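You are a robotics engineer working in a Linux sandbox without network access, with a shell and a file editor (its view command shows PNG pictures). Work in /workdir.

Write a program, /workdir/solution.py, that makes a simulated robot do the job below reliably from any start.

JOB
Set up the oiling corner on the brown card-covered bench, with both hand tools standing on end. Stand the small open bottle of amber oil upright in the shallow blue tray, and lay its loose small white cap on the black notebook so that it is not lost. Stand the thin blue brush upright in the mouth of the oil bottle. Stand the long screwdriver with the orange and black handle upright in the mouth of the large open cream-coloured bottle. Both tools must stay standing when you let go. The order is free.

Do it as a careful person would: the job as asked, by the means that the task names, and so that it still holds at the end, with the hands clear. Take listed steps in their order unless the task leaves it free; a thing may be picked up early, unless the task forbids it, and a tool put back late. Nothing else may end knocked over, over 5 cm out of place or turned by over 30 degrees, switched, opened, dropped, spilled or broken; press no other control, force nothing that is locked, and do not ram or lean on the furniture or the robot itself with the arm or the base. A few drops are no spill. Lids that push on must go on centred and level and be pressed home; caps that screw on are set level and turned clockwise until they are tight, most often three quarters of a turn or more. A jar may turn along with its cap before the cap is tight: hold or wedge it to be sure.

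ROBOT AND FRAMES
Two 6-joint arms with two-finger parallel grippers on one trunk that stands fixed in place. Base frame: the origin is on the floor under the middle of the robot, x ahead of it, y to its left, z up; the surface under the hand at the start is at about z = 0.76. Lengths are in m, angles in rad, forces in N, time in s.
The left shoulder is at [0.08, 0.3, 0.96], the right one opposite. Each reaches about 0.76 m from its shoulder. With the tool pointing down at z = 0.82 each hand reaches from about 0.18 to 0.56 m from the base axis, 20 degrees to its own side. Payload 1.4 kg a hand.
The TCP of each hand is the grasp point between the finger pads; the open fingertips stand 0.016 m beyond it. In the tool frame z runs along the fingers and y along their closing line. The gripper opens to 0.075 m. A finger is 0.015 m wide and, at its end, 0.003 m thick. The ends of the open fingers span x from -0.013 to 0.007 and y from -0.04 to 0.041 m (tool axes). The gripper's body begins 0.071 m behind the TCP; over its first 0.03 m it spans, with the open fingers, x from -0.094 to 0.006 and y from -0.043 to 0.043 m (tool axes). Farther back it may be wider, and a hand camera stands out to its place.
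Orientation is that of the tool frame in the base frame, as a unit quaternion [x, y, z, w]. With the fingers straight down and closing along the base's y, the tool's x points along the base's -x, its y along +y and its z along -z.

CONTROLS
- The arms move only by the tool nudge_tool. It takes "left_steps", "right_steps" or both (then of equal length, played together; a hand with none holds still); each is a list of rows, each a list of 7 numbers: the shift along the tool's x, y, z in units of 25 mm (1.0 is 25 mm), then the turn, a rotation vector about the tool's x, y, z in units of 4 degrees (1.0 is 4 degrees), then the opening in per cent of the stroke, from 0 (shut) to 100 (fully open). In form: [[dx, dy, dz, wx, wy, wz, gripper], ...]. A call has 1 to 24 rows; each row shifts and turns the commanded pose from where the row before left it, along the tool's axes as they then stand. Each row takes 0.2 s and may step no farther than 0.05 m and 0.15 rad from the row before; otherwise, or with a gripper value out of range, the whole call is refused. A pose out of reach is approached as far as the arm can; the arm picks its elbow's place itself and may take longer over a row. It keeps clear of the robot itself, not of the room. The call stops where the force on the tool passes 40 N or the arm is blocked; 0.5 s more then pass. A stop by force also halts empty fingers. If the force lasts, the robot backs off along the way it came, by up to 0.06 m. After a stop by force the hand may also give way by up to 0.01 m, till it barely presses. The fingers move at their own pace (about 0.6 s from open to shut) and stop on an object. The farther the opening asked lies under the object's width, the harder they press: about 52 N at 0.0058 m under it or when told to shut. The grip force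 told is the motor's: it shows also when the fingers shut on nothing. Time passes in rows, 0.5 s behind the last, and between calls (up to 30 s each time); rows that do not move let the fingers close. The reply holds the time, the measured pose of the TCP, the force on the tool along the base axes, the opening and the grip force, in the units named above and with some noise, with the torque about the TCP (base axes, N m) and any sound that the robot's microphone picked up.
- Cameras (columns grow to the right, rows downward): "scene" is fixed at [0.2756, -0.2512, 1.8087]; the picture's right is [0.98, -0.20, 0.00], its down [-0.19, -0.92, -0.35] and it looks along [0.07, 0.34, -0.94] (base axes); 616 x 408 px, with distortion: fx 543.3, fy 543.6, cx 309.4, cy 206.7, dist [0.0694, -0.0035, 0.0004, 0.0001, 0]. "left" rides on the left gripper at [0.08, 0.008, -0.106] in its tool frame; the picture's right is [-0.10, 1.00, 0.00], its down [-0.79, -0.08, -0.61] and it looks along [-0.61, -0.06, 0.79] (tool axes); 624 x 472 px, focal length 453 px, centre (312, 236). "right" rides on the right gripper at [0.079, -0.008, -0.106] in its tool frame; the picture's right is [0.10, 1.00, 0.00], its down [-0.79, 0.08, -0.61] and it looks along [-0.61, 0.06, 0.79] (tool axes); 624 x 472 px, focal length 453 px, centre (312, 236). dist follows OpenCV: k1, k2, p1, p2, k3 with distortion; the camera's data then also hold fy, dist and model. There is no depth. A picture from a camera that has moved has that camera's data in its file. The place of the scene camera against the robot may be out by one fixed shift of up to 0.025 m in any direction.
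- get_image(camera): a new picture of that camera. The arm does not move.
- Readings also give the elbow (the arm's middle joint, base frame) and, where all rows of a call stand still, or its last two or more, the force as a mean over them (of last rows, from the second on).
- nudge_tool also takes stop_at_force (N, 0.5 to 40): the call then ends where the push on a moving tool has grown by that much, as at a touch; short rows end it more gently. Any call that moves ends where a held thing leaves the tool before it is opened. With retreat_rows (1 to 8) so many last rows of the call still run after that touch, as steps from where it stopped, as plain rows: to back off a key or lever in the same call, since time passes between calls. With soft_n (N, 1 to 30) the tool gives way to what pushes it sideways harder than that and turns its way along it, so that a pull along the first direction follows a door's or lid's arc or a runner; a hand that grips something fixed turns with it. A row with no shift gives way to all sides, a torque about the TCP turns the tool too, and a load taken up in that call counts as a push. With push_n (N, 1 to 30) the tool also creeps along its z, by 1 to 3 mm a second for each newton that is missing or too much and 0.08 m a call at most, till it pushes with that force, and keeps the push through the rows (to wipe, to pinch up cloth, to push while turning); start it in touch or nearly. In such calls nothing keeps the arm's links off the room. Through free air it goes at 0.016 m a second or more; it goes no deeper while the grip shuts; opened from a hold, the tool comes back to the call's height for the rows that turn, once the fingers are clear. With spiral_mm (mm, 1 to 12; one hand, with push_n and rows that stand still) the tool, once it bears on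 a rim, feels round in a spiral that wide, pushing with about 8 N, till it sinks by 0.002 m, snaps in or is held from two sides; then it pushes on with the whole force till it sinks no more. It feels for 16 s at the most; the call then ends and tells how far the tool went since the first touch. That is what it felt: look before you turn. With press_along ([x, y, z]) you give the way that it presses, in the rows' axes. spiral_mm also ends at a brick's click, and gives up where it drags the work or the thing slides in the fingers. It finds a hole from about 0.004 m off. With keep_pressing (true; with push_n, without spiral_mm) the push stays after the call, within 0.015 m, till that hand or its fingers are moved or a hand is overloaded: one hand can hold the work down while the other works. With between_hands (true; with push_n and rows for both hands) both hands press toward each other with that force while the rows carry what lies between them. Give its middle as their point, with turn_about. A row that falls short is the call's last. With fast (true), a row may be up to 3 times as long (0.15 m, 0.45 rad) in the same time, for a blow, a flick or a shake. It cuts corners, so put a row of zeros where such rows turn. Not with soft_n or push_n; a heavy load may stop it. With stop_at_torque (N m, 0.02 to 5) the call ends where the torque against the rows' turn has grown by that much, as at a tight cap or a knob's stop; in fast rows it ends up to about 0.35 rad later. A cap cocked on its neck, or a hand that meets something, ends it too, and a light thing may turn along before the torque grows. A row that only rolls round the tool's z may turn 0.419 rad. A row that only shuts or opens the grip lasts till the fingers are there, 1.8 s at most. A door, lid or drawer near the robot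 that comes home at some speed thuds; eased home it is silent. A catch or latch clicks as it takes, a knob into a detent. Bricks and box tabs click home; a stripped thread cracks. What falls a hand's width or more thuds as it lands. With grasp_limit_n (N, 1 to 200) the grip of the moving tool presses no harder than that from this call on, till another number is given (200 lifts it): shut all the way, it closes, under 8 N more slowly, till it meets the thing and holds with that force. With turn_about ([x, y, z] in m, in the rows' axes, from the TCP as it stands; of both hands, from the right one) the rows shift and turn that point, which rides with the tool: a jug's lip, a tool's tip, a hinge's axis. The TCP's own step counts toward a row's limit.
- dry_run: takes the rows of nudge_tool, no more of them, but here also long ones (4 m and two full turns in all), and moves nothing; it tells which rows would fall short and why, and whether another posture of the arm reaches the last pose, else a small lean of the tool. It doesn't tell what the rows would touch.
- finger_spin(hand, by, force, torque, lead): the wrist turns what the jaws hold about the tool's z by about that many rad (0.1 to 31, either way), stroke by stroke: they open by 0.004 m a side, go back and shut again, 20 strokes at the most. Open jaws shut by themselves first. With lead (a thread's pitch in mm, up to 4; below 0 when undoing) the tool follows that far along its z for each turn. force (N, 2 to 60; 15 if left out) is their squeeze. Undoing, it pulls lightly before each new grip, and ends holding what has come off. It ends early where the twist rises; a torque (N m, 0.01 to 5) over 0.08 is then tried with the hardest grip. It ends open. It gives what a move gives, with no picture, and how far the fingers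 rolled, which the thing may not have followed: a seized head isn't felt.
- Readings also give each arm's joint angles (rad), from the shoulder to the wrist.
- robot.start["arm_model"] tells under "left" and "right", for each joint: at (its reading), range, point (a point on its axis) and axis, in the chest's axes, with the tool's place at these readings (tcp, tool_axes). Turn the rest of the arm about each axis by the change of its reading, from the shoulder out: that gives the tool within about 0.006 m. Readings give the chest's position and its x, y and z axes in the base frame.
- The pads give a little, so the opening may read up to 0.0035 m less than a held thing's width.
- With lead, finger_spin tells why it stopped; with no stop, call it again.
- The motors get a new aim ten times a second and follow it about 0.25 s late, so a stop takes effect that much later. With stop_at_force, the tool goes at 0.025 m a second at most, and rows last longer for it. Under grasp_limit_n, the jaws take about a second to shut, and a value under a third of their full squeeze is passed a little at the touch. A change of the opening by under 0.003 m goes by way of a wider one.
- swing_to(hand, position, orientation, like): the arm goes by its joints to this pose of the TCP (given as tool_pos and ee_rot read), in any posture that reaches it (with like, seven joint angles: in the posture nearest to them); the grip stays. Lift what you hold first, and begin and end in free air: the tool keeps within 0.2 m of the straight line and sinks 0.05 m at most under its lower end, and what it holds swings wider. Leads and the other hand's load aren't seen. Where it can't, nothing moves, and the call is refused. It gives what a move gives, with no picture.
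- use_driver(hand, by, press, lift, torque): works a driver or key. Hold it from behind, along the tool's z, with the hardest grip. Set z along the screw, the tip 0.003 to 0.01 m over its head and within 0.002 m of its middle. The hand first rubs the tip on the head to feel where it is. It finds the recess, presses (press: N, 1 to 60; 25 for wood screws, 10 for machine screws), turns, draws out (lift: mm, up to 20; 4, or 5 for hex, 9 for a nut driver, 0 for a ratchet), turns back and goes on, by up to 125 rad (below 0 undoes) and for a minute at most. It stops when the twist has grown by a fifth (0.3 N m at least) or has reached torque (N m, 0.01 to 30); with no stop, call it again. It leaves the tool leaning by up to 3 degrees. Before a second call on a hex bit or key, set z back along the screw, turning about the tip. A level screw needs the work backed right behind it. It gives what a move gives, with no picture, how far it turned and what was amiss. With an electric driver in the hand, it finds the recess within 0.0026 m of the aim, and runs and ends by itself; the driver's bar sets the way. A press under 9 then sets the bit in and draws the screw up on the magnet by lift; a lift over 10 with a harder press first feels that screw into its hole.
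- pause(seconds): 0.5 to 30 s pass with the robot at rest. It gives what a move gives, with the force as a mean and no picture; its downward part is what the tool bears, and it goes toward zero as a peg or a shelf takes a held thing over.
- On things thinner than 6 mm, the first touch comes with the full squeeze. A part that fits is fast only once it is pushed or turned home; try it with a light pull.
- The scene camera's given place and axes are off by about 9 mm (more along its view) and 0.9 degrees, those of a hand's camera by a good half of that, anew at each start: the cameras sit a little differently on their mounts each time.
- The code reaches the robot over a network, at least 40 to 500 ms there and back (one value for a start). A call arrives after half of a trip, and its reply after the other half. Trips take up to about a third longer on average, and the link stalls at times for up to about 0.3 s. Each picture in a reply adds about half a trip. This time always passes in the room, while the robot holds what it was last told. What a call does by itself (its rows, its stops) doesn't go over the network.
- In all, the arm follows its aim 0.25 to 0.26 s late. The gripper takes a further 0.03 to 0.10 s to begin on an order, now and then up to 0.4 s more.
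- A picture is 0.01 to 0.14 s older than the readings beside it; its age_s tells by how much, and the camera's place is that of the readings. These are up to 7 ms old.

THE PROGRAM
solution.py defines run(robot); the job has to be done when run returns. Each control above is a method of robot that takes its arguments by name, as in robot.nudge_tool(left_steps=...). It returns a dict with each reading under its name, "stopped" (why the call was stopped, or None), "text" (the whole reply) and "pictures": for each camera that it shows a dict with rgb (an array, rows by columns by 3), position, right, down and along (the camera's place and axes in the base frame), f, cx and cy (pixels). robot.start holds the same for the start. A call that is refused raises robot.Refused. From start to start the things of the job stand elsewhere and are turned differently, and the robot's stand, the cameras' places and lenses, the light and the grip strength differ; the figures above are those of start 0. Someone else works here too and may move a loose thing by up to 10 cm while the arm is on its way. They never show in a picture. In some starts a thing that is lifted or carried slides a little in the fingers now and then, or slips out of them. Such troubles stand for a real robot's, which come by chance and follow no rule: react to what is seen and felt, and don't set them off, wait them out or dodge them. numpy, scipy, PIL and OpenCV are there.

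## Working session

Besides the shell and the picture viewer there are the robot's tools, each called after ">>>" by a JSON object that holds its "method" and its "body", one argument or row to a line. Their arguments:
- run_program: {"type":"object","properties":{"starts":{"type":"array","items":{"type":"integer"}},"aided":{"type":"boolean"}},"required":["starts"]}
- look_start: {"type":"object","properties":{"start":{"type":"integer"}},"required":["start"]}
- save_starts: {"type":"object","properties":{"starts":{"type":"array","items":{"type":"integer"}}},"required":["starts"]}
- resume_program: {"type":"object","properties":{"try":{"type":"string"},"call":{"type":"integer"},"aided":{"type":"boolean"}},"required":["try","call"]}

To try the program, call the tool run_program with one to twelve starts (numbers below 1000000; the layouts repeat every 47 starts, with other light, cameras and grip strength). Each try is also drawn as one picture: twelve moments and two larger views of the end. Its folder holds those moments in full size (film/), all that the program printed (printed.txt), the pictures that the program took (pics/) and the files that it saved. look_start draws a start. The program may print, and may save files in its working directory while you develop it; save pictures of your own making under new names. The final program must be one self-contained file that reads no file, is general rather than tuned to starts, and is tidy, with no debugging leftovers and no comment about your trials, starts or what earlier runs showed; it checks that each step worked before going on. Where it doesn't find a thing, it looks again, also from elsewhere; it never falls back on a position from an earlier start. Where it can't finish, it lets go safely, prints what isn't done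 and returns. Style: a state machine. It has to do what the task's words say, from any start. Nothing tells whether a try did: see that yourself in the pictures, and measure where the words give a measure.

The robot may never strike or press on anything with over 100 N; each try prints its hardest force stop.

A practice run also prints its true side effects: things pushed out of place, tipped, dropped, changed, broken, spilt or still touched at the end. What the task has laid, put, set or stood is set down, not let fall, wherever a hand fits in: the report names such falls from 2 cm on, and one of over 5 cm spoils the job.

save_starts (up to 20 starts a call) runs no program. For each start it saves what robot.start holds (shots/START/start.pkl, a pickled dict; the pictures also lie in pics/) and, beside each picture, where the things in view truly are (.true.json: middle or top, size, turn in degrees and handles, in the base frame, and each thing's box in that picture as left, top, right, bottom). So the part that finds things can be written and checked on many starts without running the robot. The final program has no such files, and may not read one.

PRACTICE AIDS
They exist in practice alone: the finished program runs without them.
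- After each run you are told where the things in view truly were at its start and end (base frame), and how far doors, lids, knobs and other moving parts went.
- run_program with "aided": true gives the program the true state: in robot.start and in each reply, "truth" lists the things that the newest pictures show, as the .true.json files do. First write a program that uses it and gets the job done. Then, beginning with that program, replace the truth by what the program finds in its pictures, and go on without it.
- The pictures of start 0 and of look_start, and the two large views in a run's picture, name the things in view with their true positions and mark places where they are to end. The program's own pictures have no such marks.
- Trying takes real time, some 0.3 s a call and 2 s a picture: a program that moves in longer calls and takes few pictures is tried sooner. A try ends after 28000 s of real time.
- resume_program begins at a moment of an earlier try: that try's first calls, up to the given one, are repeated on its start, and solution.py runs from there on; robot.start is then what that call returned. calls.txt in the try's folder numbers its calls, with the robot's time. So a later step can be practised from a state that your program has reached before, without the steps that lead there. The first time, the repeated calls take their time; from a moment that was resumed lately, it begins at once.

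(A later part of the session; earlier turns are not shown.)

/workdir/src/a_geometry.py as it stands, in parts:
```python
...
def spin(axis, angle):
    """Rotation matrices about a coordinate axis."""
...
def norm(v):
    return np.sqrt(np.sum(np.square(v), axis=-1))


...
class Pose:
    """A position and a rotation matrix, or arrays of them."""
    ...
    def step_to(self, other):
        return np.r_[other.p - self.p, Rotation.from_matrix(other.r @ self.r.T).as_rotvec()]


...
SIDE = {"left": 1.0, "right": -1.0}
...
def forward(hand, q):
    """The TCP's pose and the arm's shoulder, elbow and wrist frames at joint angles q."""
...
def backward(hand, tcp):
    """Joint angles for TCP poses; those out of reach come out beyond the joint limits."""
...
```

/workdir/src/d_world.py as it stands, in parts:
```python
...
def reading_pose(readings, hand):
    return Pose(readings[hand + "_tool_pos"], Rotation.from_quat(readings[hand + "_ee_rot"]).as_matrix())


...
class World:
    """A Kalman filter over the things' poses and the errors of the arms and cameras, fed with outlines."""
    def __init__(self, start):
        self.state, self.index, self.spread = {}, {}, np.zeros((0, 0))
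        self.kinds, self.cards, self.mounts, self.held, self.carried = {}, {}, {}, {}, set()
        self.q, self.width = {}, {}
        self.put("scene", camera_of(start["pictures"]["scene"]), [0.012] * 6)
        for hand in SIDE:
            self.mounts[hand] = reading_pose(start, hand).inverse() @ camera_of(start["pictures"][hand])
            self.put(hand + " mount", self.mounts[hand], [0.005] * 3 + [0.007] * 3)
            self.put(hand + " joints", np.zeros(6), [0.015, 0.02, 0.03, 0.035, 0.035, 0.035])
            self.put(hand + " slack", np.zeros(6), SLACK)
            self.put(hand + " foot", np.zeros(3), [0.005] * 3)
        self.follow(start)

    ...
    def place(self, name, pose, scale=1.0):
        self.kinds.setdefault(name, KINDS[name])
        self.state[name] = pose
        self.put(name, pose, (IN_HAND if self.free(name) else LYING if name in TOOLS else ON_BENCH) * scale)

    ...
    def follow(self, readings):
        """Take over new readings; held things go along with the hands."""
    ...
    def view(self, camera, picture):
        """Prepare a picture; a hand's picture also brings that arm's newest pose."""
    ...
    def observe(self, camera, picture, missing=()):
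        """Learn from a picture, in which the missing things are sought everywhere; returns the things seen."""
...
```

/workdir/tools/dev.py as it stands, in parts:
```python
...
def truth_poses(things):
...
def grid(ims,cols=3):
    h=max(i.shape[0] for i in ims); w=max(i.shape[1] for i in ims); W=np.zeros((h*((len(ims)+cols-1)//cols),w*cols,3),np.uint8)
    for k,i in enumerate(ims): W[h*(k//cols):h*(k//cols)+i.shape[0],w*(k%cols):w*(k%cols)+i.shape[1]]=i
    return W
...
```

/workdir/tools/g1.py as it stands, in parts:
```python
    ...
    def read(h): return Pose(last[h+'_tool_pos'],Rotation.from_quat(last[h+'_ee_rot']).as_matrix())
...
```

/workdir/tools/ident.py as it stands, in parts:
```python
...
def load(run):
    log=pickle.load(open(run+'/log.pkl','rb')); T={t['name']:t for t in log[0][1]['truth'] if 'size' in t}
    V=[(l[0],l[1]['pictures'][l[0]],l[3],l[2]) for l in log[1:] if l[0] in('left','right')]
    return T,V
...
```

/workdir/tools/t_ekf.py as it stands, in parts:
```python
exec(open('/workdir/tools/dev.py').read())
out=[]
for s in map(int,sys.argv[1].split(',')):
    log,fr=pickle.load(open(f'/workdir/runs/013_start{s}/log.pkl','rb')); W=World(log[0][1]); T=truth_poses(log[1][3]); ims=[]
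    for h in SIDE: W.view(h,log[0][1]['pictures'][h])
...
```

View /workdir/viz/e1.png

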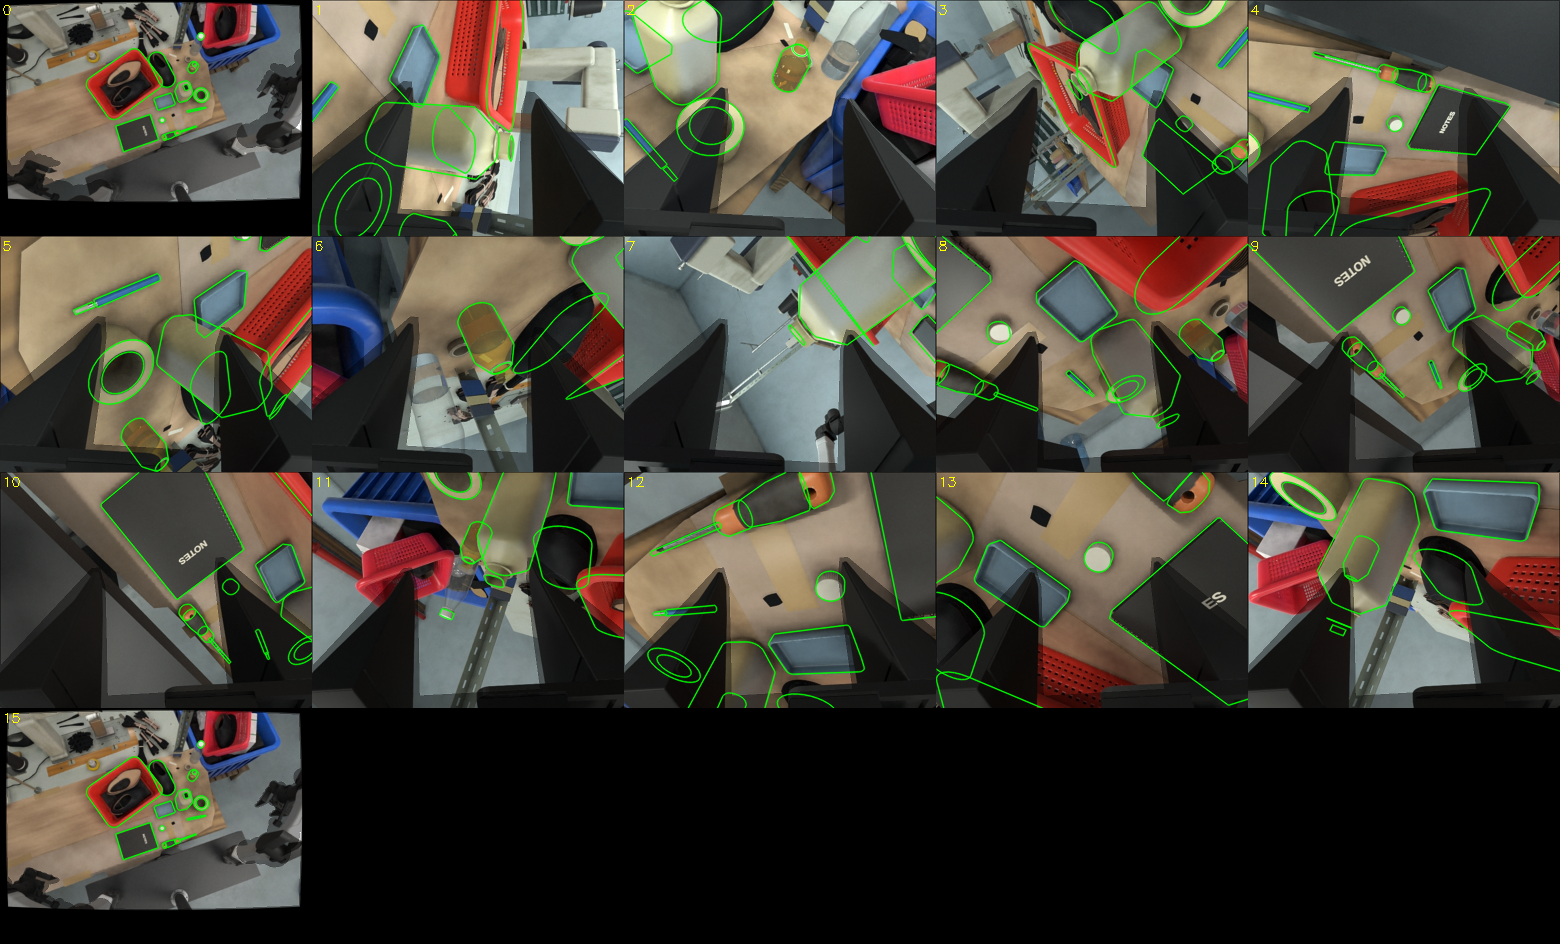

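```bash
cd /workdir/tools; export OMP_NUM_THREADS=1 OPENBLAS_NUM_THREADS=1
cat > t_ekf2.py <<'E'
exec(open('/workdir/tools/dev.py').read())
# argv: starts footsigma truthfix
fs=float(sys.argv[2]); fix=int(sys.argv[3])
for s in map(int,sys.argv[1].split(',')):
    log,fr=pickle.load(open(f'/workdir/runs/013_start{s}/log.pkl','rb')); W=World(log[0][1]); T=truth_poses(log[1][3]); sls=[]
    for h in SIDE: W.put(h+' foot',np.zeros(3),[fs]*3); W.view(h,log[0][1]['pictures'][h])
    for i,(c,p,r,t) in enumerate(log[1:]):
        W.follow(r)
        if i==0:
            for n in KINDS:
                if n in T and n not in('shoe','water','basket'): W.kinds[n]=KINDS[n]; W.place(n,T[n])
                if fix and n in('tray','glue','oil','cap'): W.put(n,T[n],[.0005,.0005,.001,.005,.005,.02])
        seen=W.observe(c,p,[n for n in KINDS if n not in W.kinds])
        if c in SIDE: sls.append(norm(W[c+' slack']/SLACK))
    print(s,' '.join(n[:3]+str(((W[n].p-T[n].p)*1e3).round(0).astype(int)) for n in W.kinds if n in T and n not in('shoe','water','basket')),'slack',np.round(sls,1))
    for h in SIDE: print('   ',h,np.degrees(W[h+' joints']).round(1),(W[h+' foot']*1e3).round(1),(W.mounts[h].step_to(W[h+' mount'])*[1e3,1e3,1e3,57,57,57]).round(1))
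E
python t_ekf2.py 3,14,33,36,8 0.001 0 > /tmp/o1.txt 2>&1 & python t_ekf2.py 3,14,33,36,8 0.02 1 > /tmp/o2.txt 2>&1; wait; cat /tmp/o1.txt; echo; cat /tmp/o2.txt
```

```text
3 tra[ 2 -6 -1] not[8 0 0] glu[-10  -6   1] oil[ -3 -10   0] cap[ 5 -2  0] scr[ 2  1 -3] bru[-2 -3  0] tap[-4 -5  0] slack [0.2 0.7 1.2 1.  1.1 0.8 0.  0.2 2.  1.3 1.3 1.4 1.3 0.7]
    left [-1.8 -0.4 -0.4 -2.  -1.9  0.3] [-1.2  1.3 -0.1] [ 3.2 -1.2  2.1 -0.3 -0.1 -0.1]
    right [-2.2 -0.4  0.4  0.6 -2.6  0.8] [ 0.7 -1.   0.1] [-2.1 -2.   4.7  0.5  0.1  0.2]
14 tra[-6 -1 -2] not[-8  1  0] glu[-4 -2  1] oil[-3 -2  1] cap[-6 -1  0] scr[-6 -3 -4] bru[-6 -1 -1] tap[-5 -3  0] slack [0.2 0.4 0.9 0.9 0.6 1.2 0.9 0.4 0.2 1.1 1.1 1.4 0.4 0.9 1.8 1.4]
    left [ 0.   0.2 -0.2  1.7  0.3  1.5] [0.2 0.2 1. ] [ 2.9 -1.5 -1.9 -0.  -0.  -0.2]
    right [ 0.2  0.5 -0.7  2.3  1.4 -1.5] [-0.4 -0.4 -0.2] [-2.   0.4  9.9  0.1  0.5  0.2]
33 tra[ 0 -5 -2] not[-3 -1  0] glu[ 3 -8  0] oil[ 2 -7  1] cap[ 0 -3  0] scr[-4 -5  1] bru[-1 -9 -1] tap[-1 -7  1] slack [0.3 0.3 0.3 0.9 0.4 1.4 0.9 1.4 1.  2.7]
    left [ 0.   0.9 -1.8  2.6 -0.6 -0.5] [0.  0.5 0.2] [ 4.1  0.5 -0.3 -0.1  0.1 -0.2]
    right [ 0.2 -1.3  1.3  2.9  1.7 -2.2] [ 0.  -0.3  0.2] [-1.3 -7.8 -7.8 -0.1 -0.2  0. ]
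36 tra[ 1 10 -2] not[-6 10  0] glu[ 8 12  1] oil[ 8 13  0] cap[ 1 10 -1] scr[ 1  4 -4] bru[ 0  6 -1] tap[6 8 0] slack [0.2 0.4 0.5 0.9 1.  0.7 0.9 1.4 0.9 0.4 0.7 1.2 1.6 0.5 2.1 1.7 0. ]
    left [ 0.8  0.5 -1.3  2.8 -3.   1.6] [0.7 0.5 0.2] [ 8.7  7.7 -8.2 -0.3  0.2  0.2]
    right [ 0.5 -0.7  0.4 -1.7 -1.   0.5] [-0.8 -0.8  0.6] [ 4.4  2.6 -0.3  0.1 -0.  -0.3]
8 tra[-5 -6 -3] not[-6 -2  0] glu[ -6 -10   1] oil[-4 -9  0] cap[-6 -5  1] scr[-7 -7 -2] bru[-6 -7 -1] tap[-8 -8  1] slack [0.1 0.9 1.3 0.9 1.1 0.8 0.7 2.1 2.7 0.2 1.1 1.6 1.4 1.8 1.3 1.2 1.1]
    left [ 0.7  0.4 -0.4  2.9  1.7 -1.1] [-0.5  0.7  0.2] [ 2.8  1.7  3.5 -0.  -0.  -0.2]
    right [-0.3 -0.1  0.2  2.4  1.7  1.8] [ 0.6 -0.5 -0.1] [-3.1 -0.2  5.7  0.1 -0.4  0.1]

3 tra[-1  0 -2] not[-1  3 -1] glu[0 0 2] oil[ 1 -1  0] cap[ 0  1 -1] scr[-1  2 -4] bru[0 0 0] tap[-1 -1  0] slack [0.2 0.9 1.5 1.4 1.4 0.4 0.  0.2 0.7 0.7 0.7 1.2 1.2 0.6]
    left [-0.2  0.7 -0.9 -2.7 -1.9  0.3] [-19.5   0.6   2.8] [ 3.1 -1.5  2.  -0.4  0.  -0.1]
    right [-0.2  0.  -0.4  0.9 -2.4  0.9] [ 1.9 -6.8  0.6] [-1.9 -2.3  5.   0.4  0.   0.1]
14 tra[ 0  0 -2] not[-2  2  0] glu[0 0 1] oil[0 0 1] cap[0 0 0] scr[-1 -2 -4] bru[ 0  0 -1] tap[ 0 -1  1] slack [0.2 0.7 1.2 0.7 1.3 0.8 0.8 1.1 0.2 0.9 0.8 1.  0.4 0.8 2.  0.9]
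    left [-0.   0.8  0.6  0.8  0.3  1.7] [7.3 1.3 9.8] [ 3.3 -1.6 -1.4 -0.1 -0.2 -0.2]
    right [ 0.1 -0.1 -1.1  2.9  1.2 -1.6] [ 4.9  0.7 -5.4] [-1.9  0.9 10.1  0.4  0.4  0.3]
33 tra[ 0  0 -3] not[-3  2  0] glu[ 0 -1  1] oil[1 0 1] cap[ 0  1 -1] scr[-4 -1  1] bru[-1 -3  1] tap[-1 -1  1] slack [0.3 1.  0.1 1.  0.7 1.7 0.8 1.5 1.1 1.9]
    left [ 0.1  1.2 -1.5  2.2 -0.5 -0.8] [-0.   4.8  2.9] [ 4.   0.4 -0.4 -0.1  0.1 -0.2]
    right [ 1.5 -0.2  2.   2.8  0.5 -1.6] [ 13.1 -13.1  13.3] [ -4.1  -5.3 -11.4  -0.2  -0.4   0. ]
36 tra[-1  0 -2] not[-2  2  0] glu[0 0 1] oil[1 0 1] cap[0 1 0] scr[-2 -2 -3] bru[-1 -1  0] tap[-1 -1  0] slack [0.1 0.7 0.5 1.1 1.4 1.  1.  1.1 0.7 0.3 0.8 1.3 1.6 0.8 2.1 1.4 0. ]
    left [-0.6  0.8 -1.   2.5 -2.8  1.5] [ 7.1 -0.1  3.3] [ 8.6  7.8 -8.3 -0.2  0.3  0.2]
    right [-0.5 -0.1  0.9 -2.6 -0.9  0.7] [-9.4 -3.   6.2] [ 4.2  2.7 -0.3  0.1  0.1 -0.3]
8 tra[ 0  0 -2] not[-2  2  0] glu[ 0 -1  1] oil[2 0 0] cap[-1  1  0] scr[-1 -2 -3] bru[ 0 -1 -1] tap[-1 -2  1] slack [0.2 0.7 1.2 0.5 1.2 0.2 0.5 1.9 2.2 0.1 1.  1.7 2.1 2.2 1.5 1.5 1. ]
    left [ 1.2  0.8 -0.9  2.9  1.6 -1.2] [-0.5  4.2  1. ] [ 2.4  1.8  3.3  0.   0.1 -0.2]
    right [ 0.7 -0.4  0.8  1.9  1.8  1.8] [ 9.9 -0.8  2.7] [-3.4  1.9  8.3 -0.1 -0.4  0.4]
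```

```bash
cd /workdir/tools; export OMP_NUM_THREADS=1 OPENBLAS_NUM_THREADS=1
cat >> t_ekf2.py <<'E'
    for h in SIDE:
        W.put(h+' slack',np.zeros(6),SLACK); o=[]
        for p in([.4,.3,.885],[.35,.05,.8],[.5,.15,.85],[.45,.3,1.0],[.3,.3,.8]):
            q=backward(h,Pose(np.array(p)*[1,SIDE[h],1],spin(1,np.pi))); o.append(((W.tcp(h,q).p-forward(h,q)[0].p)*1e3).round(0))
        print('      err',h,*o)
E
python t_ekf2.py 3,14,33 0.015 1 > /tmp/o1.txt 2>&1 & python t_ekf2.py 36,8,21 0.015 1 > /tmp/o2.txt 2>&1; wait; cat /tmp/o1.txt /tmp/o2.txt | grep -v tra
```

```text
    left [-0.2  0.8 -1.2 -2.4 -1.9  0.2] [-19.5   1.5   1.3] [ 3.3 -1.4  2.3 -0.3 -0.1 -0.1]
    right [-0.3 -0.3 -0.1  1.1 -2.4  0.9] [ 3.1 -6.3 -0.5] [-2.  -2.4  4.9  0.3  0.1  0.1]
      err left [-3.  6. -0.] [-4. -5. -1.] [-5.  1. -2.] [-5.  6. -1.] [-2.  6.  0.]
      err right [-0. -1.  3.] [-2. -3.  4.] [-1. -2.  4.] [-1. -1.  3.] [ 1. -0.  2.]
    left [-0.   0.8  0.3  1.   0.3  1.8] [7.  1.5 8.4] [ 3.2 -1.6 -1.5 -0.1 -0.2 -0.2]
    right [ 0.1 -0.1 -0.9  2.8  1.2 -1.5] [ 4.7  0.7 -4.7] [-1.9  0.7 10.1  0.3  0.4  0.2]
      err left [0. 2. 3.] [-1.  7.  3.] [-0.  4.  2.] [3. 2. 3.] [-2.  2.  5.]
      err right [-2. -3.  1.] [ 2. -6.  0.] [-2. -5.  1.] [-5. -3.  1.] [-0. -3.  0.]
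    left [ 0.2  1.1 -1.4  2.1 -0.5 -0.7] [0.1 4.7 3.3] [ 4.   0.4 -0.4 -0.1  0.1 -0.2]
    right [ 1.2 -0.3  1.7  2.7  1.  -1.8] [ 9.6 -8.8  9.4] [-3.8 -5.2 -9.7 -0.2 -0.3  0. ]
      err left [-3.  6.  3.] [-1.  8.  2.] [-4.  8.  1.] [-4.  7.  2.] [-2.  6.  4.]
      err right [-10.  -7.   8.] [-10. -20.   8.] [ -9. -10.   8.] [-6. -5.  8.] [-13.  -9.   9.]
    left [-0.6  0.8 -1.   2.5 -2.8  1.6] [7.  0.  3.4] [ 8.5  7.8 -8.3 -0.2  0.3  0.2]
    right [-0.5 -0.1  1.  -2.7 -0.8  0.7] [-9.4 -2.6  6.2] [ 4.5  2.7 -0.1  0.1 -0.1 -0.3]
      err left [1. 6. 5.] [4. 9. 2.] [0. 7. 2.] [-0.  6.  4.] [1. 7. 5.]
      err right [-3. -3.  1.] [-4.  0.  2.] [-2. -2.  2.] [-1. -3.  2.] [-5. -2.  2.]
    left [ 1.   0.7 -0.7  2.7  1.6 -1.3] [0.7 4.8 0.8] [ 2.5  1.9  3.4  0.1  0.1 -0.2]
    right [ 0.6 -0.4  0.7  2.1  1.9  1.7] [ 9.7 -0.3  1.9] [-3.4  2.   8.4 -0.1 -0.4  0.4]
      err left [-8.  5.  2.] [-5. 11.  1.] [-8. 10.  0.] [-8.  6.  1.] [-8.  3.  2.]
      err right [-2. -1.  4.] [ 1. -7.  3.] [-1. -3.  4.] [-1. -0.  4.] [-3. -2.  4.]
    left [ 0.6  1.7 -2.6  0.2  1.2  3.7] [-9.   4.6  1. ] [-2.1 -5.8 -2.3  0.1  0.1 -0.3]
    right [ 0.6 -0.2  0.   1.7  2.  -0.8] [ 2.9 -0.1  1.2] [ 9.9 -1.9 -8.5 -0.   0.1 -0. ]
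      err left [2. 7. 0.] [-0.  1. -1.] [-3.  7. -3.] [-2.  8. -1.] [4. 6. 1.]
      err right [-4. -3.  4.] [-2. -6.  2.] [-4. -4.  3.] [-4. -2.  4.] [-4. -4.  3.]
```

```bash
cd /workdir/tools; export OMP_NUM_THREADS=1 OPENBLAS_NUM_THREADS=1
cat >> t_ekf2.py <<'E'
        q=backward(h,reading_pose(log[0][1],h)); print('      at start',reading_pose(log[0][1],h).p,((W.tcp(h,q).p-forward(h,q)[0].p)*1e3).round(0))
E
python t_ekf2.py 3,14,33 0.015 1 > /tmp/o1.txt 2>&1 & python t_ekf2.py 36,8,21 0.015 1 > /tmp/o2.txt 2>&1; wait; cat /tmp/o1.txt /tmp/o2.txt | grep  "at start"
```

```text
      at start [0.395 0.3   0.892] [-3.  6. -0.]
      at start [ 0.231 -0.61   0.883] [5. 0. 1.]
      at start [0.398 0.298 0.885] [0. 2. 3.]
      at start [ 0.398 -0.301  0.885] [-2. -3.  1.]
      at start [0.398 0.301 0.886] [-3.  6.  3.]
      at start [ 0.399 -0.3    0.885] [-10.  -7.   8.]
      at start [0.398 0.3   0.885] [1. 6. 5.]
      at start [ 0.397 -0.303  0.884] [-3. -3.  1.]
      at start [0.398 0.302 0.886] [-8.  5.  2.]
      at start [ 0.398 -0.301  0.885] [-2. -1.  4.]
      at start [0.397 0.3   0.886] [2. 7. 0.]
      at start [ 0.398 -0.3    0.884] [-4. -3.  4.]
```

```bash
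cd /workdir/tools; export OMP_NUM_THREADS=1 OPENBLAS_NUM_THREADS=1
cat > t_fr.py <<'E'
exec(open('/workdir/tools/dev.py').read())
import matplotlib; matplotlib.use('Agg'); import matplotlib.pyplot as plt
seqs=[]
for s in(3,8,14,33,36):
    log,fr=pickle.load(open(f'/workdir/runs/013_start{s}/log.pkl','rb'))
    for h in SIDE: seqs.append((s,h,np.array([f[1] for f in fr if f[0]==h]),np.array([f[2] for f in fr if f[0]==h])))
fig,ax=plt.subplots(2,6,figsize=(18,6))
for s,h,C,M in seqs:
    dC=np.degrees(np.diff(C,axis=0)); E=np.degrees(C-M)[1:]; dM=np.degrees(np.diff(M,axis=0)); small=np.abs(dC).max(1)<3
    for j in range(6):
        ax[0,j].plot(dM[small,j],E[small,j],'.',ms=3); ax[1,j].plot(np.clip(dM[~small,j],-30,30),E[~small,j],'.',ms=4)
for a in ax.ravel(): a.grid(); a.set_ylim(-1.2,1.2)
plt.tight_layout(); plt.savefig('/workdir/viz/fr.png',dpi=80)
E
python t_fr.py
```

```text
Traceback (most recent call last):
  File "/workdir/tools/t_fr.py", line 2, in <module>
    import matplotlib; matplotlib.use('Agg'); import matplotlib.pyplot as plt
    ^^^^^^^^^^^^^^^^^
ModuleNotFoundError: No module named 'matplotlib'
```

```bash
cd /workdir/tools; export OMP_NUM_THREADS=1 OPENBLAS_NUM_THREADS=1
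cat > t_fr.py <<'E'
exec(open('/workdir/tools/dev.py').read())
seqs=[]
for s in(3,8,14,33,36):
    log,fr=pickle.load(open(f'/workdir/runs/013_start{s}/log.pkl','rb'))
    for h in SIDE: seqs.append((s,h,np.array([f[1] for f in fr if f[0]==h]),np.array([f[2] for f in fr if f[0]==h])))
im=np.full((500,1500,3),255,np.uint8); cols=np.random.default_rng(1).integers(0,220,(10,3))
for j in range(6):
    for r in(0,1):
        cv2.rectangle(im,(j*250,r*250),(j*250+249,r*250+249),(0,0,0)); cv2.line(im,(j*250,r*250+125),(j*250+249,r*250+125),(180,)*3); cv2.line(im,(j*250+125,r*250),(j*250+125,r*250+249),(180,)*3)
for k,(s,h,C,M) in enumerate(seqs):
    dC=np.degrees(np.diff(C,axis=0)); E=np.degrees(C-M)[1:]; dM=np.degrees(np.diff(M,axis=0)); small=np.abs(dC).max(1)<3
    for j in range(6):
        for x,e,sm in zip(dM[:,j],E[:,j],small): cv2.circle(im,(int(j*250+125+(np.clip(x*80,-120,120) if sm else np.clip(x*4,-120,120))),int((0 if sm else 250)+125-np.clip(e*100,-120,120))),2,cols[k].tolist(),-1)
cv2.imwrite('/workdir/viz/fr.png',im)
E
python t_fr.py
```

```text
(no output)
```

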